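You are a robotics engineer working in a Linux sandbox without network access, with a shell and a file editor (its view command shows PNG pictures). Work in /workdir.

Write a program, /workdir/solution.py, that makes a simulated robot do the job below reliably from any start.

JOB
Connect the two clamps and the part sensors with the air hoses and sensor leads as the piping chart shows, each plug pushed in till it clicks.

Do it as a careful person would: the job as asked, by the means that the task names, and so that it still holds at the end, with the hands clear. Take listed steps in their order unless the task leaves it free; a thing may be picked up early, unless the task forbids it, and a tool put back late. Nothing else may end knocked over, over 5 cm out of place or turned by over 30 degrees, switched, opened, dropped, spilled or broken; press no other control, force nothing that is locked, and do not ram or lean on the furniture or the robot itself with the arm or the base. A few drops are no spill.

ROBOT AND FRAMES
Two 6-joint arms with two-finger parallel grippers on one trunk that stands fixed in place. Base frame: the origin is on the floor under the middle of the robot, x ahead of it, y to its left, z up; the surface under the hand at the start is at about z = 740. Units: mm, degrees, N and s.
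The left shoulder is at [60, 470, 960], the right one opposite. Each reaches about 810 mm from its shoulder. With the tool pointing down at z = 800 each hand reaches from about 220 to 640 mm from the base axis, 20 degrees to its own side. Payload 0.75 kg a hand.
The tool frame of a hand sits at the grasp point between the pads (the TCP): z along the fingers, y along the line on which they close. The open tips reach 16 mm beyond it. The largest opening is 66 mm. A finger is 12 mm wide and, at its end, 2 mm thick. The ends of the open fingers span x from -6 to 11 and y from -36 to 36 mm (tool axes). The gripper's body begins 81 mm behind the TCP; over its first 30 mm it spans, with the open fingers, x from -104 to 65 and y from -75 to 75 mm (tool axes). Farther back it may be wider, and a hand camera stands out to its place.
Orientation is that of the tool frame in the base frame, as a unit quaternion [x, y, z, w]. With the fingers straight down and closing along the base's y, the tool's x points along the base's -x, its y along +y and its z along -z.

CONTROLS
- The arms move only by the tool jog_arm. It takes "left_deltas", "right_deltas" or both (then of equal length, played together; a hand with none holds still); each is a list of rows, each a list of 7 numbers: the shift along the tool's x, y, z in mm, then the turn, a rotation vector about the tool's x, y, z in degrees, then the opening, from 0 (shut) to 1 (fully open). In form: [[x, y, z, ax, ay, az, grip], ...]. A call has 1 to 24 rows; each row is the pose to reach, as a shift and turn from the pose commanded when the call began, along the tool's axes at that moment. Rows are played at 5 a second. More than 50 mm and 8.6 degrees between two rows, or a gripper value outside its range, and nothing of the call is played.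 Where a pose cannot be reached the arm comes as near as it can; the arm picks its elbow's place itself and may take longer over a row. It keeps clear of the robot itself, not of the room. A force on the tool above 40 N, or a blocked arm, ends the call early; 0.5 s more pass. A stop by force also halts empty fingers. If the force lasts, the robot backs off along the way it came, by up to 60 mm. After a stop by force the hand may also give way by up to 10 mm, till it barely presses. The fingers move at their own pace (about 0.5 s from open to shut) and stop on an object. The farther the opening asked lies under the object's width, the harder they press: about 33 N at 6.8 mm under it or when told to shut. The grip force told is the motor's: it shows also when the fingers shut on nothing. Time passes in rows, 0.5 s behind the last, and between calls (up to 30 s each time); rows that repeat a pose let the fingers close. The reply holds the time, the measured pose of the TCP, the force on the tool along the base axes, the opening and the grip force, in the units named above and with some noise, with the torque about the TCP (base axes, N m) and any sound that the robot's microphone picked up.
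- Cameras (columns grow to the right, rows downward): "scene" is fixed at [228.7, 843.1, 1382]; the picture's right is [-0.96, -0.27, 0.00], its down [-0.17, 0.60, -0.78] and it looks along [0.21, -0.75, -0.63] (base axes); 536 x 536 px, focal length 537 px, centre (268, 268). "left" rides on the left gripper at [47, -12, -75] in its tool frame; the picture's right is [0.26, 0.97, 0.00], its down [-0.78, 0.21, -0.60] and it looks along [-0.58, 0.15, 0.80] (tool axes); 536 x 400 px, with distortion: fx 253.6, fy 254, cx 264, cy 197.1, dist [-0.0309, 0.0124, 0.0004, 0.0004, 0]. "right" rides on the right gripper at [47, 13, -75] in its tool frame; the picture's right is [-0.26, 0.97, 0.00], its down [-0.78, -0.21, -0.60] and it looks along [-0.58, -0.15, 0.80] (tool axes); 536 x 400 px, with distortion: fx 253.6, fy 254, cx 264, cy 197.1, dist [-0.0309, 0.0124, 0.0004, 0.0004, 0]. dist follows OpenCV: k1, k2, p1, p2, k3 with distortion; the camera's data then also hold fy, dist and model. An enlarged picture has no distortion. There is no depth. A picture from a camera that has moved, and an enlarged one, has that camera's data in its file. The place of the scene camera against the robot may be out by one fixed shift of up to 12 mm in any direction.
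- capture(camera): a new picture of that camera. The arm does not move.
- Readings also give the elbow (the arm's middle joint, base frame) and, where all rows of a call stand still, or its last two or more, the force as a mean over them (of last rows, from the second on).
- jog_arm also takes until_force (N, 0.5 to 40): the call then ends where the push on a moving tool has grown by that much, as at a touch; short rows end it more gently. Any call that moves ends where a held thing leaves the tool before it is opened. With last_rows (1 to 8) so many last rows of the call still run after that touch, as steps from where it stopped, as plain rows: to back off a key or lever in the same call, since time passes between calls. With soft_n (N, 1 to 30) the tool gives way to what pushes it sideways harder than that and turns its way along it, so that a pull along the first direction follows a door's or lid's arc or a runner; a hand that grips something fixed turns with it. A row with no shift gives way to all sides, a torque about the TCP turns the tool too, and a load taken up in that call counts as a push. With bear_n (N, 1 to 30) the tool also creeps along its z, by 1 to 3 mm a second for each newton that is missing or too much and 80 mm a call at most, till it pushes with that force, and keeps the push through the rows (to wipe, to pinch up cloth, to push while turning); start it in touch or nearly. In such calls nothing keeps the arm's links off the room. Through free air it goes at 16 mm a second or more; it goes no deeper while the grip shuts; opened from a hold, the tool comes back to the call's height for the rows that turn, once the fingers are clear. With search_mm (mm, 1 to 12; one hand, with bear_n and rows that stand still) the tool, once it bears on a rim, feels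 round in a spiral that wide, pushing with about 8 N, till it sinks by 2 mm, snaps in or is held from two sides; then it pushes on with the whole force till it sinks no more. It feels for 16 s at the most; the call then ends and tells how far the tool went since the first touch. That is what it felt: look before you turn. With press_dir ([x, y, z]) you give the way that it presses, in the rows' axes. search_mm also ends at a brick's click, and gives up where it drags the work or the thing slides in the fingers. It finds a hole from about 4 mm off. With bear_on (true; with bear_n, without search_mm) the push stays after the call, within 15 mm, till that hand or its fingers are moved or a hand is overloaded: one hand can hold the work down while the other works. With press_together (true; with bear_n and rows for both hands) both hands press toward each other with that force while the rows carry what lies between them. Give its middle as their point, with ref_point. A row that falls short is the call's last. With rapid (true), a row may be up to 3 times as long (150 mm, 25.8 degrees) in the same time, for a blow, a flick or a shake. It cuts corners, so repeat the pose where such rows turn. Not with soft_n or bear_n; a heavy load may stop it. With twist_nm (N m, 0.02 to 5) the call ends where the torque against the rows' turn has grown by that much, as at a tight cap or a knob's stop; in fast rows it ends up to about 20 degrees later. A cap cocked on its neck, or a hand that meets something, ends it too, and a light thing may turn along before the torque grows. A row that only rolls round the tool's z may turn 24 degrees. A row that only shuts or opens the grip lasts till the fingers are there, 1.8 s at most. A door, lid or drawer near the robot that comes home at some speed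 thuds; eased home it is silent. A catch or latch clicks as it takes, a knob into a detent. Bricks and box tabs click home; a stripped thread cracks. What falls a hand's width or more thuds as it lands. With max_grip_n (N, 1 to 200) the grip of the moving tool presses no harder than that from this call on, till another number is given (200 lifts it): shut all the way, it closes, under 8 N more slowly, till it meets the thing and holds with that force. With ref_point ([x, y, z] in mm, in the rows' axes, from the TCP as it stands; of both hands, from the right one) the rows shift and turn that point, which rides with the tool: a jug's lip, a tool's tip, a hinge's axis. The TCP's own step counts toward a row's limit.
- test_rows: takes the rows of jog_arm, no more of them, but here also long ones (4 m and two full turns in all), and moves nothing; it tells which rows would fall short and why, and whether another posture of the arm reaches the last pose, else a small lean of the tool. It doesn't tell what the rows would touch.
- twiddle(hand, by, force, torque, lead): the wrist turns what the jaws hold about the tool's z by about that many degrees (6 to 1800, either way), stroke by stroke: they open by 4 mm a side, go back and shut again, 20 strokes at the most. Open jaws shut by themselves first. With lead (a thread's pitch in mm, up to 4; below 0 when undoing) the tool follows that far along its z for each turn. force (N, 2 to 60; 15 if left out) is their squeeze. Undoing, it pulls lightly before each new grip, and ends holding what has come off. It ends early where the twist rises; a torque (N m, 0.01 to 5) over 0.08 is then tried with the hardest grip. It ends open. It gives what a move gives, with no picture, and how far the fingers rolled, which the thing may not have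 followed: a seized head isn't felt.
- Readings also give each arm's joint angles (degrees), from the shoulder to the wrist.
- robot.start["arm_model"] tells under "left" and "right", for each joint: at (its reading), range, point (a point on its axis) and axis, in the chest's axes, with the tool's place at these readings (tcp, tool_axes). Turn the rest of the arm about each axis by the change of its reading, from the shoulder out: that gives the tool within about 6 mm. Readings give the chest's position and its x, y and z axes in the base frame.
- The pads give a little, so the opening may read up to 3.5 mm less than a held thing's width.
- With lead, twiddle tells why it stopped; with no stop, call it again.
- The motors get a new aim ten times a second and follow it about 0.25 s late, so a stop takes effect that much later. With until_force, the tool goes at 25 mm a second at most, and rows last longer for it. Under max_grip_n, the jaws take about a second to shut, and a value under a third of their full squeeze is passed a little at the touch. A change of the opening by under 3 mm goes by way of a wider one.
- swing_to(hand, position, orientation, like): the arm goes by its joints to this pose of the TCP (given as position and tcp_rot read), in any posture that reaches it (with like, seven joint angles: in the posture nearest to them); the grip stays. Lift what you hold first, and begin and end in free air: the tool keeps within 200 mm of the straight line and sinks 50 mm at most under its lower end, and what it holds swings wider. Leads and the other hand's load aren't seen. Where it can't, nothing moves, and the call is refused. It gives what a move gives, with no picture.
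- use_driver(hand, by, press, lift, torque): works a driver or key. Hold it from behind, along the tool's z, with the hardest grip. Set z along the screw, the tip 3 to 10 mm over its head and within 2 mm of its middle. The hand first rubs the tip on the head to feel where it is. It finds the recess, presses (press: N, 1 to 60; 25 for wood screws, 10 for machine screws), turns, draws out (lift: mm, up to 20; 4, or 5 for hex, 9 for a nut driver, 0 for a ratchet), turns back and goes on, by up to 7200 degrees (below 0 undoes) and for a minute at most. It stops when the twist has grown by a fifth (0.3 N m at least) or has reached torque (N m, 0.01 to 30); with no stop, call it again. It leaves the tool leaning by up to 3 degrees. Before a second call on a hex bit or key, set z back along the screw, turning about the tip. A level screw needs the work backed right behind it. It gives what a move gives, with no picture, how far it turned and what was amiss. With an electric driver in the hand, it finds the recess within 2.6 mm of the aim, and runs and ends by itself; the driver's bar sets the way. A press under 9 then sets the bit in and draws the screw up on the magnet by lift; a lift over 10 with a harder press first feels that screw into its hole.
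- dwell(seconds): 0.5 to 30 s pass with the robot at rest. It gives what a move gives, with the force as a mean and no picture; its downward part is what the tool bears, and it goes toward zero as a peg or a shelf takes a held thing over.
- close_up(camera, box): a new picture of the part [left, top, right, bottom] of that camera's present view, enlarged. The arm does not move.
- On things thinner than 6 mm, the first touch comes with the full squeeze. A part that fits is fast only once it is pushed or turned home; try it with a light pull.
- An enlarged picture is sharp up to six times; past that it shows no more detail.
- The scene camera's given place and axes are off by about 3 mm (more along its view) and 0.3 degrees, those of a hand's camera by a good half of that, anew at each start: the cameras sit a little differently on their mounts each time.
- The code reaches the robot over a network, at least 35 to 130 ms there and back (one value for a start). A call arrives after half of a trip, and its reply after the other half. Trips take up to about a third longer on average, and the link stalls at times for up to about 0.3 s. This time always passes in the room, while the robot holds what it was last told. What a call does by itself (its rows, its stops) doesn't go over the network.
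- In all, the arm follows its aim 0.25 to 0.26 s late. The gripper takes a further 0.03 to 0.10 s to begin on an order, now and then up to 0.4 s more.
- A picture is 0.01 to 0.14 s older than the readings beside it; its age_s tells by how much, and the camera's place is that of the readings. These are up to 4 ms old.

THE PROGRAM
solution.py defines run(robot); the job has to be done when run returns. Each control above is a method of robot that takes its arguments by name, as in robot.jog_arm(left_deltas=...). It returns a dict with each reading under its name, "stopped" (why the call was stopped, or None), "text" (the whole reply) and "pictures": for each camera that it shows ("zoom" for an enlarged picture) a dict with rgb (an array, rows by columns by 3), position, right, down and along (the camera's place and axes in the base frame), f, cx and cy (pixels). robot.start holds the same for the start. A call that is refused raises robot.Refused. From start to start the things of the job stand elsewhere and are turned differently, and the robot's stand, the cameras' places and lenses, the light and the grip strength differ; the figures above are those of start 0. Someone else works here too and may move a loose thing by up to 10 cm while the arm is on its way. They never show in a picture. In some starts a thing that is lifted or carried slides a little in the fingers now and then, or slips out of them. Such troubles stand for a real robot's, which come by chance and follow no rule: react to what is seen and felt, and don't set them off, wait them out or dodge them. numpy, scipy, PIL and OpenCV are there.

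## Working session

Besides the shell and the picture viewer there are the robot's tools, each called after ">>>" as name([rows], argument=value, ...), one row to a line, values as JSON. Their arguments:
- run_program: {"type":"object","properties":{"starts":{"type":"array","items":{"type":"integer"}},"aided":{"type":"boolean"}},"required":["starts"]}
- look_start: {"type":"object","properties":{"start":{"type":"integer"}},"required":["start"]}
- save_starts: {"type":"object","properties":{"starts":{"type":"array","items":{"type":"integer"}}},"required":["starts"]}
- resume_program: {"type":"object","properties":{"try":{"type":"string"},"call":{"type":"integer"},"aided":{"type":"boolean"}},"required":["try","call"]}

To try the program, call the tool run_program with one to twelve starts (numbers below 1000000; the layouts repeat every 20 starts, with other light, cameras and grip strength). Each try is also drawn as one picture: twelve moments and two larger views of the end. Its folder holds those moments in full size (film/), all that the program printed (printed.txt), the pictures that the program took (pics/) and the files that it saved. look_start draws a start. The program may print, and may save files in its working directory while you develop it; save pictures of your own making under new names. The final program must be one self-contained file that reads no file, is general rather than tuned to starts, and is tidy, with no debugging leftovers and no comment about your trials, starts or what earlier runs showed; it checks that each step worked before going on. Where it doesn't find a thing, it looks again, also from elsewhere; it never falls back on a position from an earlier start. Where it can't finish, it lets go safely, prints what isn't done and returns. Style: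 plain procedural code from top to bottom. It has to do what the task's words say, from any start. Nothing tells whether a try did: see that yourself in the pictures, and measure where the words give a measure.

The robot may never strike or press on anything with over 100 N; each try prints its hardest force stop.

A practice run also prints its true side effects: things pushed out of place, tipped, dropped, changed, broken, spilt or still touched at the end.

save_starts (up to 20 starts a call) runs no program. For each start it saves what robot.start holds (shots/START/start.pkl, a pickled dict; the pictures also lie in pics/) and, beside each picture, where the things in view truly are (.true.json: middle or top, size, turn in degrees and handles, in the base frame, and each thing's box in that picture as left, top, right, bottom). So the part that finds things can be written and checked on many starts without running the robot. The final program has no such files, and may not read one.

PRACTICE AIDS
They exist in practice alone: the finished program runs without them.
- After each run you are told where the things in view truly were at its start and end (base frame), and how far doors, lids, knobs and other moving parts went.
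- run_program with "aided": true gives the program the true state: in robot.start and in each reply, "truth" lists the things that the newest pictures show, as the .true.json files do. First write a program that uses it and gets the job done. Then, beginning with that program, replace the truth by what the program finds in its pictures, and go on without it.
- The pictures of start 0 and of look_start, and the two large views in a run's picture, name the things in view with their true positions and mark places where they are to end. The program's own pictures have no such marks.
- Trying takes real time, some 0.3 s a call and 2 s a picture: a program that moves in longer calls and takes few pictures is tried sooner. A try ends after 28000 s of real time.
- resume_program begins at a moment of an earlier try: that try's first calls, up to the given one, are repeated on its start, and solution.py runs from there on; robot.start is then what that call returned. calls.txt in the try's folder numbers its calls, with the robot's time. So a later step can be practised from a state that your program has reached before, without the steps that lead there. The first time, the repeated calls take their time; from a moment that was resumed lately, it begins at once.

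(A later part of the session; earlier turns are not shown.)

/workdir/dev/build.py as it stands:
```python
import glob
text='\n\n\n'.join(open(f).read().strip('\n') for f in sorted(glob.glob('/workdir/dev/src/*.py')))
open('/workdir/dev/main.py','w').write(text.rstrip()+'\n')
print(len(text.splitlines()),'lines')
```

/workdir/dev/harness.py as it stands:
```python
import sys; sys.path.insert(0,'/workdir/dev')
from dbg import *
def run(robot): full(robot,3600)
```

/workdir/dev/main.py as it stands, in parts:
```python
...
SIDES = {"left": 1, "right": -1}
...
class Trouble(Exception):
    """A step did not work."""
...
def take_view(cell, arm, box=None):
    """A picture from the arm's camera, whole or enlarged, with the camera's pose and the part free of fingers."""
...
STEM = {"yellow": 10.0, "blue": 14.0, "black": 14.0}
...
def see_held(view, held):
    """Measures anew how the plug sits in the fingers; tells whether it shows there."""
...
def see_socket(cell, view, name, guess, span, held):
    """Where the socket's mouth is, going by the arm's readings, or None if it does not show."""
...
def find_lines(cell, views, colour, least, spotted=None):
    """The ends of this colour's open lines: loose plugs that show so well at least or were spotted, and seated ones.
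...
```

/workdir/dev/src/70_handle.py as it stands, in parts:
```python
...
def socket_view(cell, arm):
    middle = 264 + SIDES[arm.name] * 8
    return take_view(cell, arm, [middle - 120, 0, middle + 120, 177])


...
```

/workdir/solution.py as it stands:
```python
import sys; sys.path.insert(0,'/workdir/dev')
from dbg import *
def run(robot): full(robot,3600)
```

```bash
cd /workdir; ls dev/src; cat dev/src/70_handle.py
```

```text
10_head.py
20_arm.py
30_view.py
40_plate.py
50_travel.py
55_shapes.py
60_plugs.py
70_handle.py
90_run.py

# ---------------------------------------------------------------- taking a plug and pushing it in

GRIP_POINT = np.array([3.0, 0.0, 10.0])  # where the fingers hold a plug's body, in the tool's frame
GRIP_BACK = 17.0  # how far that place lies behind the plug's shoulder
PICK_OPENING, SNUG_OPENING, RELEASE_OPENING = 32.0, 19.5, 27.0
STAND_OFF, HOVER = 45.0, 13.0
HEADINGS = np.arange(-60, 61, 10)
SWAYS = np.radians([(0, 0, 0)] * 3 + [(0, 2, 3), (0, -2, -3), (2, 0, 3), (-2, 0, -3)])
TOO_COSTLY = 30.0


def grip_pose(point, axis, side, lean):
    """The tool holding a plug at that point. It comes from that side, at the angle lean to the plug's axis."""
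    cos, sin = np.cos(np.radians(lean))[..., None], np.sin(np.radians(lean))[..., None]
    forth, front = cos * axis - sin * side, sin * axis + cos * side
    rotation = np.stack([front, np.cross(forth, front), forth], -1)
    return pose(rotation, point - rotation @ GRIP_POINT)


def backed_off(tool, distance):
    return shifted(tool, -distance * tool[..., :3, 2])


def posture_cost(q, room):
    """Grows near the joints' limits and near a straight wrist."""
    return (np.where(room < 1.5, 1e3, np.maximum(0, 12 - room) / 8) + np.maximum(0, 0.5 - np.abs(q[..., 4])) * 6)


def nearness_cost(gap):
    return np.maximum(0, 8 - gap) * 0.15 + np.maximum(0, 2 - gap) * 1.5


def seat_options(cell, arm, point, axis, socket):
    """Tool poses that seat a plug held so, one for each heading and bend of the wrist: pose, posture and cost."""
    forth = unit(Z - axis * axis[2])
    upright = grip_pose(np.zeros(3), -Z, -turn((np.radians(HEADINGS) + cell.place[3])[:, None] * Z) @ X, np.array(90.0))
    tools = shifted(upright, socket_point(cell, socket) - upright[:, :3, 3]) @ inverse(
        pose(np.stack([axis, np.cross(forth, axis), forth], 1), point))
    cost = nearness_cost(clearance(cell, tools, RELEASE_OPENING)) + (HEADINGS / 30) ** 2
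    options = []
    for branch in (1, -1):
        q, room = backward(arm, np.array([tools, shifted(tools, 30 * Z)]), branch)
        options.append((tools, q[0], cost + posture_cost(q, room).max(0)))
    return [np.concatenate(column) for column in zip(*options)]


def plan_grip(cell, plug, socket, only=None):
    """The best way to take a plug so that it can go in the socket, if any: arm, lean, side, posture and cost."""
    upper, level = across(plug.axis)
    rolls = np.radians(np.r_[-30:31:6, 45:316:15])
    sides = np.cos(rolls)[:, None] * upper + np.sin(rolls)[:, None] * level
    best = SimpleNamespace(cost=np.inf)
    for lean in (50.0, 56.0, 62.0, 68.0, 73.0):
        tools = grip_pose(plug.point - GRIP_BACK * plug.axis, plug.axis, sides, np.array(lean))
        both = np.array([tools, backed_off(tools, STAND_OFF)])
        gap = np.minimum(clearance(cell, tools, PICK_OPENING), clearance(cell, both[1], FULL_OPENING) - 5)
        cost = nearness_cost(gap) + abs(lean - 58) / 25
        cost += 12 * tools[:, 2, 1] ** 2 + 4 * np.maximum(0, tools[:, 2, 2] + 0.5)
        axis = np.array([np.sin(np.radians(lean)), 0, np.cos(np.radians(lean))])
        for arm in [only] if only else cell.arms.values():
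            seats = seat_options(cell, arm, GRIP_POINT + GRIP_BACK * axis, axis, socket) if socket else None
            for branch in (1, -1):
                q, room = backward(arm, both, branch)
                total = cost + posture_cost(q, room).max(0) + (1.5 if only else 0.1) * joint_travel(arm.true_q, q[1])
                if seats:
                    total += (seats[2] + 0.4 * joint_travel(q[0][:, None], seats[1])).min(1)
                at = total.argmin()
                if total[at] < best.cost:
                    best = SimpleNamespace(cost=total[at], arm=arm, lean=lean, side=sides[at], q=q[1, at])
    return best


def socket_view(cell, arm):
    middle = 264 + SIDES[arm.name] * 8
    return take_view(cell, arm, [middle - 120, 0, middle + 120, 177])


def fitted(cell, grip, frame):
    """The tool pose that gives this grip on a plug with that pose."""
    axis = frame[:3, 2]
    side = unit(grip.side - axis * (grip.side @ axis))
    tool = grip_pose(apply(frame, -GRIP_BACK * Z), axis, side, np.array(grip.lean))
    return shifted(tool, max(0.0, cell.place[2] + 5 - apply(tool, GRIP_POINT)[2]) * Z)


def approach(cell, plug, grip, socket):
    """Brings the open hand up to a plug and looks at it from there. Gives the grip, the plug's pose and the picture."""
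    arm = grip.arm
    make_way(cell, arm)
    arm.opening = FULL_OPENING
    travel(cell, arm, grip.q)
    for _ in range(3):
        view = close_view(cell, arm, plug.point - 10 * plug.axis, 90)
        frame = see_plug(view, plug)
        if frame is None:
            raise Trouble(f"the {plug.colour} plug does not show where it was seen")
        tool = fitted(cell, grip, frame)
        if (length(frame[:3, 3] - plug.point) < 14 and frame[:3, 2] @ plug.axis > np.cos(np.radians(14))
                and backward(arm, tool, np.sign(grip.q[4]))[1] > 1 and clearance(cell, tool, PICK_OPENING) > -1):
            break
        plug = new_plug(plug.colour, frame[:3, 3], frame[:3, 2], plug.score)
        grip = plan_grip(cell, plug, socket, arm)
        if grip.cost > TOO_COSTLY:
            raise Trouble(f"the {plug.colour} plug is out of reach")
        if np.abs(grip.q - arm.true_q).max() < 0.6:
            drive(cell, arm, [grip.q], 20)
        else:
            travel(cell, arm, grip.q)
    return grip, frame, view


def descend(cell, arm, tool):
    """Moves in to that pose by short steps. At a touch the fingers narrow and go on; at a second touch they stay."""
    nudge(cell, arm, backed_off(tool, 18))
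    unloaded, distance = max(0.0, cell.reply[arm.name + "_wrist_force"][2]), 6
    while distance >= 0:
        nudge(cell, arm, backed_off(tool, distance), 8, False)
        if cell.reply[arm.name + "_wrist_force"][2] < unloaded + 6 + 0.7 * distance:
            distance -= 3
            continue
        ease_off(cell, arm)
        if arm.opening == SNUG_OPENING:
            break
        set_opening(cell, arm, SNUG_OPENING)


def take(cell, plug, grip, socket):
    """Picks a plug up and checks how it sits in the fingers."""
    grip, frame, view = approach(cell, plug, grip, socket)
    arm, tool = grip.arm, fitted(cell, grip, frame)
    arm.opening = float(np.clip(2 * room_beside(view, frame, tool[:3, 1]) - 8, 23, PICK_OPENING))
    descend(cell, arm, tool)
    held = SimpleNamespace(colour=plug.colour, frame=inverse(arm.tool) @ frame, share=1.0, source=arm.true_q)
    held.frame[1, 3] = 0
    set_opening(cell, arm, 0.0)
    if not 12.5 < arm.width < 19.5:
        raise Trouble(f"the fingers closed to {arm.width} mm, not on the plug alone")
    arm.held = held
    nudge(cell, arm, shifted(arm.tool, 40 * Z), 15)
    if not see_held(socket_view(cell, arm), held):
        raise Trouble("the plug does not show in the fingers")
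    return arm


def hanging(arm, before, point, direction, lean, leeway):
    """A posture that holds a plug about at the point, in that direction and with that lean.

    Where the arm needs it, the plug is up to so many degrees more upright; its line then arches farther and hangs less.
    """
    extra, short = np.mgrid[0:leeway + 1:5.0, 0:271:30].reshape(2, -1)
    points = point + (1.7 * extra - short)[:, None] * direction - 1.5 * extra[:, None] * Z * (leeway > 30)
    tools = grip_pose(points, direction, Z, lean + extra)
    q, room = map(np.concatenate, zip(backward(arm, tools, 1), backward(arm, tools, -1)))
    cost = 3 * posture_cost(q, room) + np.tile(extra / 25 + short / 30, 2) + joint_travel(before, q)
    if cost.min() > TOO_COSTLY:
        raise Trouble("the line cannot be laid out from this hold")
    return q[cost.argmin()]


def pull_free(cell, arm, spot):
    """Lifts the held line till it hangs clear of all others, and trails it down again with its far end at the spot."""
    held, to_plate = arm.held, inverse(cell.plate)
    origin, axis = apply(to_plate @ arm.tool, GRIP_POINT), unit((to_plate @ arm.tool @ held.frame)[:3, 2] * [1, 1, 0])
    way, spot = np.copysign(1, axis[1]) * Y, apply(to_plate, spot)
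    over = np.clip(origin - 170 * axis, (LANES[0], -900, 0), (LANES[-1] - 15, 900, 0))
    level = np.degrees(np.arccos(held.frame[2, 2]))
    postures = [arm.true_q]
    for point, height, direction, lean, leeway in (
            (origin - 30 * axis, origin[2] + 110, axis, level, 30), (over, 375, way, level - 15, 80),
            (spot + 100 * way, 375, way, level - 15, 80), (spot + 270 * way, 230, way, level - 10, 60),
            (spot + 350 * way, 55, way, level, 30), (spot + 358 * way, 9, way, level, 0)):
        point = apply(cell.plate, np.r_[point[:2], height])
        postures.append(hanging(arm, postures[-1], point, cell.plate[:3, :3] @ direction, lean, leeway))
    drive(cell, arm, postures[1:-1], 22)
    held.source = postures[-1]


def ferry(cell, arm, goal):
    """Postures that take a held plug over to the goal, as low as is safe, for its line is short."""
    for height in (850, 875, 900, 930):
        up, over = raised(arm, arm.true_q, height), raised(arm, goal, height)
        if clearance(cell, forward(arm, joint_path(arm, up, over, 20)), 16).min() > 12:
            break
    return [up, over, goal]


def in_front(cell, arm, q, rise, depth):
    """The posture with the tool higher by so much, and drawn back till it is so far in front of the plate's middle."""
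    tool = forward(arm, q)
    back = max(0.0, apply(inverse(cell.plate), tool[:3, 3])[0] + depth)
    return polish(arm, q, shifted(tool, rise * Z - back * cell.plate[:3, 0]))


def carry(cell, arm, socket):
    """Lifts the plug, turns it upright and brings it to its socket from the front."""
    held = arm.held
    tools, q, cost = seat_options(cell, arm, held.frame[:3, 3], held.frame[:3, 2], socket)
    at = (cost + 0.4 * joint_travel(arm.true_q, q)).argmin()
    if cost[at] > TOO_COSTLY:
        raise Trouble("the socket is out of reach for this hold")
    hover = polish(arm, q[at], shifted(tools[at], (STEM[held.colour] + HOVER) * Z))
    drive(cell, arm, ferry(cell, arm, in_front(cell, arm, hover, 25, 113)) + [hover], 22)


def tip_of(arm):
    return apply(arm.tool @ arm.held.frame, STEM[arm.held.colour] * Z)


def tip_offset(arm):
    """The way from the held plug's tip to the middle of the socket's mouth: to the side, and how deep the tip is in."""
    offset = arm.held.mouth - tip_of(arm)
    return offset[:2], offset[2]


def upright(arm, height, sway=np.zeros(3)):
    """The tool pose nearest to the present one that has the plug upright with its tip so high over the socket."""
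    held = arm.held
    axis = (arm.tool @ held.frame)[:3, 2]
    rotation = turn(sway) @ turn(unit(np.cross(axis, -Z)) * np.arccos(np.clip(-axis[2], -1, 1))) @ arm.tool[:3, :3]
    return pose(rotation, held.mouth + height * Z - rotation @ apply(held.frame, STEM[held.colour] * Z))


def inch(cell, arm, height):
    """Brings the plug upright over the socket. Turning a joint back is inexact, so it is avoided if that will do."""
    _, points, axes = chain(arm, arm.true_q)
    tip, axis = tip_of(arm), (arm.tool @ arm.held.frame)[:3, 2]
    sweeps = np.cross(axes, tip - points)
    weights = np.array([1, 1, 0.5, 18, 18, 6])
    rates, miss = np.c_[sweeps, axes] * weights, np.r_[arm.held.mouth + height * Z - tip, np.cross(axis, -Z)] * weights
    offers = []
    for used in np.ndindex((2,) * 6):
        active = rates * np.array(used)[:, None]
        change = np.linalg.solve(active @ active.T + 30 * np.eye(6), active @ miss)
        doubt = length(sweeps) * used * np.where(change * arm.sides > 0, 0.0004, 0.0015)
        offers.append((((miss - change @ rates) ** 2).sum() + (doubt ** 2).sum(), change))
    change = min(offers, key=lambda offer: offer[0])[1]
    follow(cell, arm, (arm.q + change)[None], 100, tip_offset(arm)[1] < -1)


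def bear(cell, arm, depth, force, sway):
    """Takes the plug along the socket's axis towards that depth. The soft joints are led on so as to add the force."""
    change = polish(arm, arm.true_q, upright(arm, -depth, sway)) - arm.true_q
    _, points, axes = chain(arm, arm.true_q)
    middle, half = slack(arm, arm.q)
    lead = middle + half * np.clip(change / 0.002, -1, 1) + GIVE * (np.cross(axes, tip_of(arm) - points) @ force)
    order = arm.q + change + lead
    play(cell, arm, np.linspace(known_order(cell, arm), order, 4)[[1, 2, 3, 3]])


def look_at_socket(cell, arm, socket, span):
    """Measures the held plug and the socket's mouth in one picture; tells whether both show."""
    view = socket_view(cell, arm)
    shows = see_held(view, arm.held)
    mouth = see_socket(cell, view, socket, arm.held.mouth, span, arm.held)
    if mouth is not None:
        arm.held.mouth = mouth
    return shows and mouth is not None


def enter(cell, arm, socket):
    """Sets the plug's tip into the socket by sight, sliding it over the rim if it lands there; tells if it went in."""
    shows = look_at_socket(cell, arm, socket, 8)
    if arm.held.frame[2, 2] < np.cos(np.radians(82)):
        raise Trouble("the plug has turned too far in the fingers")
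    nudge(cell, arm, upright(arm, 8), 8)
    inch(cell, arm, 5)
    look_at_socket(cell, arm, socket, 4 if shows else 8)
    for height in (3, 2, 1.5, 1.5):
        inch(cell, arm, height)
        aside, depth = tip_offset(arm)
        if depth < -9:
            raise Trouble(f"something is in the way at {socket}")
        if depth > -0.3 or depth > -3 and length(aside) < 0.7:
            break
    for slide, sway in zip((0, 1.5, 3, 3), SWAYS[2:]):
        bear(cell, arm, 5, np.r_[slide * unit(tip_offset(arm)[0]), -1.5], sway * (tip_offset(arm)[1] > 1.2))
        if tip_offset(arm)[1] > 2.5:
            return True
        if not slide:
            look_at_socket(cell, arm, socket, 3)
    return tip_offset(arm)[1] > 1.5


def push_home(cell, arm):
    """Pushes the plug in till it clicks, harder step by step, steering against drift and rocking it if it sticks."""
    sideways, stem, cell.sounds = np.zeros(2), STEM[arm.held.colour], cell.sounds.replace("snap", "")
    try:
        for force, sway in zip((4, 10, 15, 15, 18, 21, 24), SWAYS):
            aside, depth = tip_offset(arm)
            sideways = np.clip(sideways + 0.8 * aside, -6, 6)
            bear(cell, arm, max(stem - 4, depth) + 3, np.r_[sideways, -force], sway)
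            if "snap" in cell.sounds or force > 4 and not 2.5 < tip_offset(arm)[1] < stem + 5:
                break
        if "snap" in cell.sounds:  # the catch takes a little short of the stop
            bear(cell, arm, tip_offset(arm)[1] + 2, np.r_[sideways, -9], SWAYS[0])
    except Trouble:
        if arm.held is None:
            raise
    return "snap" in cell.sounds


def insert(cell, arm, socket):
    """Gets the held plug from above the socket into it."""
    arm.held.mouth = socket_point(cell, socket)
    for _ in range(4):
        clicked = enter(cell, arm, socket) and push_home(cell, arm)
        if clicked:
            cell.seated.append(socket)
            arm.held = None
        ease_off(cell, arm)
        if clicked:
            return
        nudge(cell, arm, shifted(arm.tool, (tip_offset(arm)[1] + HOVER + 2) * Z), 8, False)
    raise Trouble("the plug does not click in")


def over_plate(cell, arm):
    x, y, z = apply(inverse(cell.plate), arm.tool[:3, 3])
    return abs(x) < 85 and abs(y) < 310 and z > 55


def let_go(cell, arm):
    """Opens the fingers and backs out; from the plate, to the front."""
    arm.held = None
    set_opening(cell, arm, max(RELEASE_OPENING, arm.width + 6) if arm.width < 50 else FULL_OPENING)
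    back = polish(arm, arm.true_q, backed_off(arm.tool, 45))
    drive(cell, arm, [back, in_front(cell, arm, back, 15, 125)] if over_plate(cell, arm) else [back], 20)


def put_back(cell, arm):
    """Lays a held plug down where it was taken."""
    if arm.held is not None and arm.width > 8:
        source = raised(arm, arm.held.source, forward(arm, arm.held.source)[2, 3] + 6)
        if length(arm.tool[:3, 3] - forward(arm, source)[:3, 3]) > 60:
            if over_plate(cell, arm):
                drive(cell, arm, [in_front(cell, arm, arm.true_q, *way) for way in ((20, -100), (35, 113))], 22)
            drive(cell, arm, ferry(cell, arm, raised(arm, source, forward(arm, source)[2, 3] + 25)), 22)
        drive(cell, arm, [source], 12, False)
```

```bash
cd /workdir; cat dev/src/90_run.py
```

```text
# ---------------------------------------------------------------- the job

DRIFT = {"yellow": 0.0, "blue": 0.22, "black": 0.22}  # how far a line's twist swings its free end away from the robot
# Where to look for a loose line, in turn: the bounds of the region, the count of pictures, the highest cost to accept.
LINE_SEARCHES = [
    ((-380, -80, -30, 510), 3, 9), ((-380, -80, -30, 510), 1, 12), ((-110, 100, -90, 420), 2, 16),
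    ((-380, -80, -510, 0), 3, 16), ((-110, 100, -420, 0), 2, TOO_COSTLY),
]


def lying_points(cell, side, front, back, near, far):
    """Places where lines may lie, between two depths and two distances from the plate's middle towards that side."""
    points = np.mgrid[front:back + 1:30, near:far + 1:30, 8:9].reshape(3, -1).T * [1, SIDES[side], 1]
    points = apply(cell.plate, points + 45 * Z * (points[:, :1] > -70))
    return points[points[:, 0] > 215], Y


def arch_points(cell, socket, heading, spread):
    """Where and how a line that has one end in the socket may arch and come down, so many degrees about a heading."""
    course = np.array([(0, 95), (50, 150), (110, 145), (170, 100), (200, 40), (225, 20), (250, 12), (290, 8)])
    slopes = np.radians([90, 20, -20, -45, -45, -40, -25, 0])[:, None, None]
    spokes = turn((heading + np.radians(np.linspace(-spread, spread, spread // 6 + 1)))[:, None] * Z) @ X
    points = socket_point(cell, socket) + course[:, None, :1] * spokes + (course[:, None, 1:] - SOCKET_TOP) * Z
    return points[points[..., 0] > 200], (np.cos(slopes) * spokes + np.sin(slopes) * Z)[points[..., 0] > 200]


def points_round(point):
    return point + np.mgrid[-30:31:30, -30:31:30, :1].reshape(3, -1).T


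def drawback(plug, failed):
    """Grows where a plug shows badly, and where taking one has failed before."""
    return 5 * max(0.0, 0.7 - plug.score) + 3 * sum(length(plug.point - point) < 30 for point in failed)


def outline(plug):
    """Points along a line in the table's plane, from the tip of this plug to the tip of the other."""
    reaches = np.arange(-45, 0, 9)[:, None]
    parts = [plug.course[0] - reaches * plug.axis, plug.course]
    if plug.mate:
        parts.append(plug.course[-1] - reaches * plug.mate.axis)
    return np.vstack(parts)[:, :2]


def crowding(plug, plugs):
    """How near the other loose lines come to this plug, and to its line."""
    others = [outline(other) for other in plugs if other is not plug and other is not plug.mate]
    gaps = cdist(outline(plug), np.vstack(others + [np.zeros(2)])).min(1)
    return gaps[1:6].min(), gaps.min()


def on_plate(cell, plug):
    x, y, _ = apply(inverse(cell.plate), plug.course).T
    return ((x > -72) & (x < 110) & (np.abs(y) < 345)).sum() > 2


def free_lane(cell, plug, plugs):
    """Where the far end should lie if the line is laid down in front of the plate, away from the others."""
    side = np.sign(apply(inverse(cell.plate), plug.course[15])[1])
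    others = np.vstack([outline(other) for other in plugs if not on_plate(cell, other)] + [np.zeros(2)])
    x, y, _ = apply(inverse(cell.plate), np.c_[others, np.zeros(len(others))]).T
    lane = LANES[np.abs(LANES[:, None] - x[np.abs(y - 230 * side) < 200]).min(1, initial=60).argmax()]
    return apply(cell.plate, np.array([lane, 230 * side - np.copysign(180, plug.axis @ cell.plate[:3, 1]), 9]))


def trail_spot(cell, plug, socket):
    """Where to put a line's far end down before this plug goes in the socket: out in front of it, at a slant."""
    way = unit(np.array([-1 - DRIFT[plug.colour], np.copysign(1.03, -plug.axis @ cell.plate[:3, 1]), 0]))
    return apply(cell.plate, np.r_[SOCKETS[socket], 9] + 272 * way)


def far_end(cell, plug, socket, spot):
    """About how a loose line's other plug will lie once this one is in: pushed and dragged, or trailed to the spot."""
    goal, point = socket_point(cell, socket), plug.course[-1] + BOOT_END * unit(plug.course[-1] - plug.course[-4])
    for hand in np.linspace(plug.point, goal - 75 * cell.plate[:3, 0], 15):
        way = (point - hand) * [1, 1, 0]
        point = hand + unit(way) * np.clip(length(way), 220, 370)
    way = ((point if spot is None else spot) - goal) * [1, 1, 0]
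    outward = unit(unit(way) + DRIFT[plug.colour] * cell.plate[:3, 0])
    point = goal + outward * np.clip(length(way), 200, 278) + (9 - SOCKET_TOP) * Z
    return new_plug(plug.colour, point, unit(outward - 0.3 * Z), 1.0)


def new_offer(cost, plug, grip, socket, spot=None, rest=None):
    """A step: take the plug; trail its line to the spot, if any; then put it in the socket, if any, or lay it down."""
    return SimpleNamespace(cost=cost, plug=plug, grip=grip, socket=socket, spot=spot, rest=rest)


def landing_cost(cell, rest, side):
    """Grows where a free plug lies close to the plate, or does not point out towards its own side."""
    return (np.interp(rest.axis[1] * SIDES[side], (-0.6, -0.3, 0.3, 0.55), (2.5, 5, 3, 0))
            + np.interp(free_space(cell, rest.point + 15 * Z), (0, 25, 60), (5, 2.5, 0)))


def line_offers(cell, views, line, failed):
    """Ways to begin a loose line, or first to clear one off the plate.

    Best is a line on this side whose plug lies free, and whose other plug will come to lie clear and in reach.
    """
    side, colour, device, block = line
    plugs = [plug for own in STEM for plug in find_lines(cell, views, own, 0.3)
             if not plug.socket and (not plug.mate.socket if plug.mate else plug.score > 0.4 and plug.worth > 7)]
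    offers = []
    for plug in plugs:
        if not plug.mate and plug.worth < 11 and half_plugged(cell, plug.colour):
            continue
        plug_gap, line_gap = crowding(plug, plugs)
        base = drawback(plug, failed) + np.interp(plug_gap, (6, 13, 24), (6, 2, 0)) + 0.5 * (plug.mate is None)
        if on_plate(cell, plug) and plug.sure:
            grip = plan_grip(cell, plug, None)
            offers.append(new_offer(base + grip.cost - 7, plug, grip, None, free_lane(cell, plug, plugs)))
        elif plug.colour == colour:
            base += 15 * (apply(inverse(cell.plate), plug.course[15])[1] * SIDES[side] < 0)
            for extra, socket, other in ((0, device, block), (1, block, device)):
                for trailed in (True,) if line_gap < 13 or on_plate(cell, plug) else (False, True):
                    spot = trail_spot(cell, plug, socket) if trailed else None
                    rest = far_end(cell, plug, socket, spot)
                    cost = base + extra + 1.5 * trailed + landing_cost(cell, rest, side)
                    if cost + 1 < min([offer.cost for offer in offers], default=np.inf):
                        grip = plan_grip(cell, plug, socket)
                        cost += grip.cost + min(plan_grip(cell, rest, other).cost - 2, 12)
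                        offers.append(new_offer(cost, plug, grip, socket, spot, rest.point))
    return offers


def seek_line(cell, line, failed):
    """Looks at one region after another till it sees for sure a good way to begin a line."""
    views = []
    for bounds, count, bearable in LINE_SEARCHES:
        region = lying_points(cell, line[0], *bounds)
        for looked_closer in (False, True):
            survey(cell, views, 1 if looked_closer else count, *region)
            best = min(line_offers(cell, views, line, failed), key=lambda offer: offer.cost, default=None)
            if best is None or best.cost > bearable:
                break
            if best.plug.sure or looked_closer:
                return best
            region = points_round(best.plug.point), best.plug.axis
    raise NotFound("no loose line for it shows within reach")


def seek_end(cell, line):
    """Follows a line that has one plug in to its other plug, and gives the way to finish it."""
    colour, (socket, begun) = line[1], sorted(line[2:], key=lambda name: name in cell.seated)
    way = cell.rests[begun] - socket_point(cell, begun)
    views, region, guess, spotted = [], None, None, None
    for spread in (18, 0, 0, 54, 0, 0, 180, 0):
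        if spread:
            survey(cell, views, 2, *arch_points(cell, begun, np.arctan2(way[1], way[0]), spread))
        else:
            survey(cell, views, 1, *region)
            spotted = see_plug(close_view(cell, cell.last, guess.point - 10 * guess.axis, 110), guess)
        end, = [end for end in find_lines(cell, views, colour, 0.25, spotted) if end.socket == begun]
        plug = end.mate
        if plug and not plug.socket and plug.sure and plug.score + end.worth / 60 > 0.62:
            grip = plan_grip(cell, plug, socket)
            if grip.cost > TOO_COSTLY:
                raise NotFound(f"the free end of the line at {begun} is out of reach")
            return new_offer(0, plug, grip, socket, rest=socket_point(cell, begun))
        course = end.trace[30][0][0]
        axis = unit(course[-1] - course[-4])
        guess = new_plug(colour, np.maximum(course[-1] + BOOT_END * axis, (200, -900, TABLE + 8)), axis, 0)
        region = np.vstack([points_round(guess.point - GRIP_BACK * axis), course[15::3]]), axis
    raise NotFound(f"the free end of the line at {begun} does not show")


def recover(cell):
    """Lays down whatever the working hand holds and gets it clear."""
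    for step in (put_back, let_go):
        try:
            if cell.last.held is not None or cell.last.tool[2, 3] < 900:
                step(cell, cell.last)
        except Trouble as trouble:
            print(trouble)


def advance(cell, line, failed):
    """Does the next step for a line of the chart."""
    offer = seek_end(cell, line) if set(line[2:]) & set(cell.seated) else seek_line(cell, line, failed)
    failed.append(offer.plug.point)
    arm = take(cell, offer.plug, offer.grip, offer.socket)
    if offer.spot is not None:
        pull_free(cell, arm, offer.spot)
    if offer.socket:
        cell.rests[offer.socket] = offer.rest
        carry(cell, arm, offer.socket)
        insert(cell, arm, offer.socket)
    else:
        put_back(cell, arm)
    let_go(cell, arm)


def shows_empty(cell, views, name):
    """Whether the socket's dark hole shows in some view, with its collar bright all round, and a plug in none."""
    point, ring = socket_point(cell, name), circle(12)
    hole = plug = False
    for view in views:
        spots = project(view, point + np.array([2 * ring, 7.3 * ring]))
        inner, outer = sample(view.rgb.max(2), spots)
        likeness, shown = plug_likeness(view, SOCKET_COLOUR[name], point + GRIP_BACK * Z, -Z)
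        hole |= sample(view.free, spots).min() > 0.9 and inner.mean() < 0.45 * outer.min()
        plug |= shown > 0.25 and likeness > 0.12
    return hole and not plug


def check_sockets(cell):
    """Looks over the plate and strikes off any socket that has lost its plug."""
    views, cell.sounds = [], ""
    for sign in sorted(SIDES.values(), key=lambda sign: sign != SIDES[cell.last.name]):
        mouths = np.array([socket_point(cell, name) for name, (_, y) in SOCKETS.items() if y * sign > 0])
        survey(cell, views, 2, mouths, Z)
    cell.seated = [name for name in cell.seated if not shows_empty(cell, views, name)]


def connect(cell, line):
    """Plugs both ends of one line of the chart in, trying several times."""
    failed, searches = [], 0
    for _ in range(8):
        try:
            if "pop" in cell.sounds:
                check_sockets(cell)
            if searches == 2 or set(line[2:]) <= set(cell.seated):
                return
            advance(cell, line, failed)
        except Trouble as trouble:
            print(f"{line[2]} to {line[3]}: {trouble}")
            searches += isinstance(trouble, NotFound)
            recover(cell)


def new_cell(robot):
    start = robot.start
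    cell = SimpleNamespace(robot=robot, arms={name: new_arm(start, name) for name in SIDES}, seated=[], last=None,
                           sightings={name: [] for name in SIDES}, place=np.array([540, 0, TABLE, 0.0]), rests={},
                           sounds="", random=np.random.default_rng(0))
    cell.plate = plate_pose(cell.place)
    take_reply(cell, start)
    for name, arm in cell.arms.items():
        picture = start["pictures"][name]
        axes = Rotation.from_matrix(np.array([picture["right"], picture["down"], picture["along"]]).T).as_matrix()
        arm.mount = inverse(forward(arm, arm.q)) @ pose(axes, picture["position"])
        arm.focal, arm.centre = picture["f"], np.array([picture["cx"], picture["cy"]])
    return cell


def run(robot):
    cell = new_cell(robot)
    try:
        for arm in cell.arms.values():
            learn_arm(cell, arm)
        for _ in range(3):
            for line in CHART:
                connect(cell, line)
            check_sockets(cell)
            if len(cell.seated) == len(SOCKETS):
                break
        for arm in cell.arms.values():
            park(cell, arm)
    except Trouble as trouble:
        print(trouble)
    missing = [name for name in SOCKETS if name not in cell.seated]
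    print("Not plugged in: " + ", ".join(missing) if missing else "All eight lines are connected.")
```

```bash
cd /workdir; grep -n "socket_view\|see_held\|look_at_socket" dev/src/*.py dev/harness.py tmp/t2.py; sed -n '/^def see_held/,/^def /p' dev/src/60_plugs.py dev/src/55_shapes.py
```

```text
dev/src/55_shapes.py:124:def see_held(view, held):
dev/src/70_handle.py:74:def socket_view(cell, arm):
dev/src/70_handle.py:141:    if not see_held(socket_view(cell, arm), held):
dev/src/70_handle.py:251:def look_at_socket(cell, arm, socket, span):
dev/src/70_handle.py:253:    view = socket_view(cell, arm)
dev/src/70_handle.py:254:    shows = see_held(view, arm.held)
dev/src/70_handle.py:263:    shows = look_at_socket(cell, arm, socket, 8)
dev/src/70_handle.py:268:    look_at_socket(cell, arm, socket, 4 if shows else 8)
dev/src/70_handle.py:281:            look_at_socket(cell, arm, socket, 3)
tmp/t2.py:22:M.see_held=lambda v,h:rng.random()>0.15
def see_held(view, held):
    """Measures anew how the plug sits in the fingers; tells whether it shows there."""
    arm, edges, spread = view.arm, PLUG_EDGES[held.colour], (0.15, 0.15, 0.2, 3, 3, 3)
    frame = arm.tool @ held.frame
    placed, share = track_part(view, blur(view.rgb, 0.7), edges, inverse(view.pose) @ frame, spread, (4, 3, 2, 2))
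    fits = [(view.pose @ placed, share)]
    if share < max(0.9 * held.share, 0.5) or length(fits[0][0][:3, 3] - frame[:3, 3]) > 0.8:
        guesses = swung(frame, (frame[:3, 2], arm.tool[:3, 1]), ((-20, 0, 20), np.arange(-32, 33, 8)))
        fits += find_part(view, edges, guesses, 7, spread, 8)
    frame, held.share = max(fits, key=lambda fit: fit[1])
    if held.share > 0.3:
        held.frame = inverse(arm.tool) @ frame
    return held.share > 0.3


def see_socket(cell, view, name, guess, span, held):
```

```bash
cd /workdir; cp -r dev/src dev/src_031; python3 - <<'E'
p='dev/src/70_handle.py'
s=open(p).read()
old='''def socket_view(cell, arm):
    middle = 264 + SIDES[arm.name] * 8
    return take_view(cell, arm, [middle - 120, 0, middle + 120, 177])
'''
new='''def look_at_held(cell, arm):
    """Measures how the plug sits in the fingers, and gives the picture."""
    middle = 264 + SIDES[arm.name] * 8
    view = take_view(cell, arm, [middle - 120, 0, middle + 120, 177])
    if not see_held(view, arm.held):
        raise Trouble("the plug does not show in the fingers")
    return view
'''
assert old in s; s=s.replace(old,new)
old='''    if not see_held(socket_view(cell, arm), held):
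        raise Trouble("the plug does not show in the fingers")
    return arm
'''
new='''    look_at_held(cell, arm)
    return arm
'''
assert old in s; s=s.replace(old,new)
old='''    """Measures the held plug and the socket's mouth in one picture; tells whether both show."""
    view = socket_view(cell, arm)
    shows = see_held(view, arm.held)
    mouth = see_socket(cell, view, socket, arm.held.mouth, span, arm.held)
    if mouth is not None:
        arm.held.mouth = mouth
    return shows and mouth is not None
'''
new='''    """Measures the held plug and the socket's mouth in one picture; tells whether the mouth shows."""
    mouth = see_socket(cell, look_at_held(cell, arm), socket, arm.held.mouth, span, arm.held)
    if mouth is not None:
        arm.held.mouth = mouth
    return mouth is not None
'''
assert old in s; s=s.replace(old,new)
open(p,'w').write(s)
p='dev/src/90_run.py'
s=open(p).read()
old='''    plugs = [plug for own in STEM for plug in find_lines(cell, views, own, 0.3)
             if not plug.socket and (not plug.mate.socket if plug.mate else plug.score > 0.4 and plug.worth > 7)]
'''
new='''    plugs = [plug for own in STEM for plug in find_lines(cell, views, own, 0.3) if is_loose(plug)]
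'''
assert old in s; s=s.replace(old,new)
old='''def line_offers(cell, views, line, failed):
'''
new='''def is_loose(plug):
    """Whether neither end of the line is in a socket. With its other end unseen, plug and line must show well."""
    if plug.socket or plug.mate:
        return not plug.socket and not plug.mate.socket
    return plug.worth > 7 and plug.score + plug.worth / 30 > 0.66


def line_offers(cell, views, line, failed):
'''
s=s.replace(old,new)
open(p,'w').write(s)
E
python3 dev/build.py; awk 'length>120' dev/main.py | head; wc -l dev/main.py; timeout 500 python3 tmp/t2.py 0 | tail -20
```

```text
1776 lines
1776 dev/main.py
left PART to B: the plug does not show in the fingers
right PART to C: the plug does not show in the fingers
Not plugged in: 1, 2, 3, 4, A, D, left SHUT, left OPEN, left ARM, right SHUT, right OPEN, right ARM
rows 1383
```

```bash
cd /workdir; cp dev/main.py dev/final_032.py; cp -r dev/src dev/src_032; cp dev/main.py solution.py; python3 -m pyflakes solution.py 2>&1 | head
```

```text
python3.13: No module named pyflakes
```

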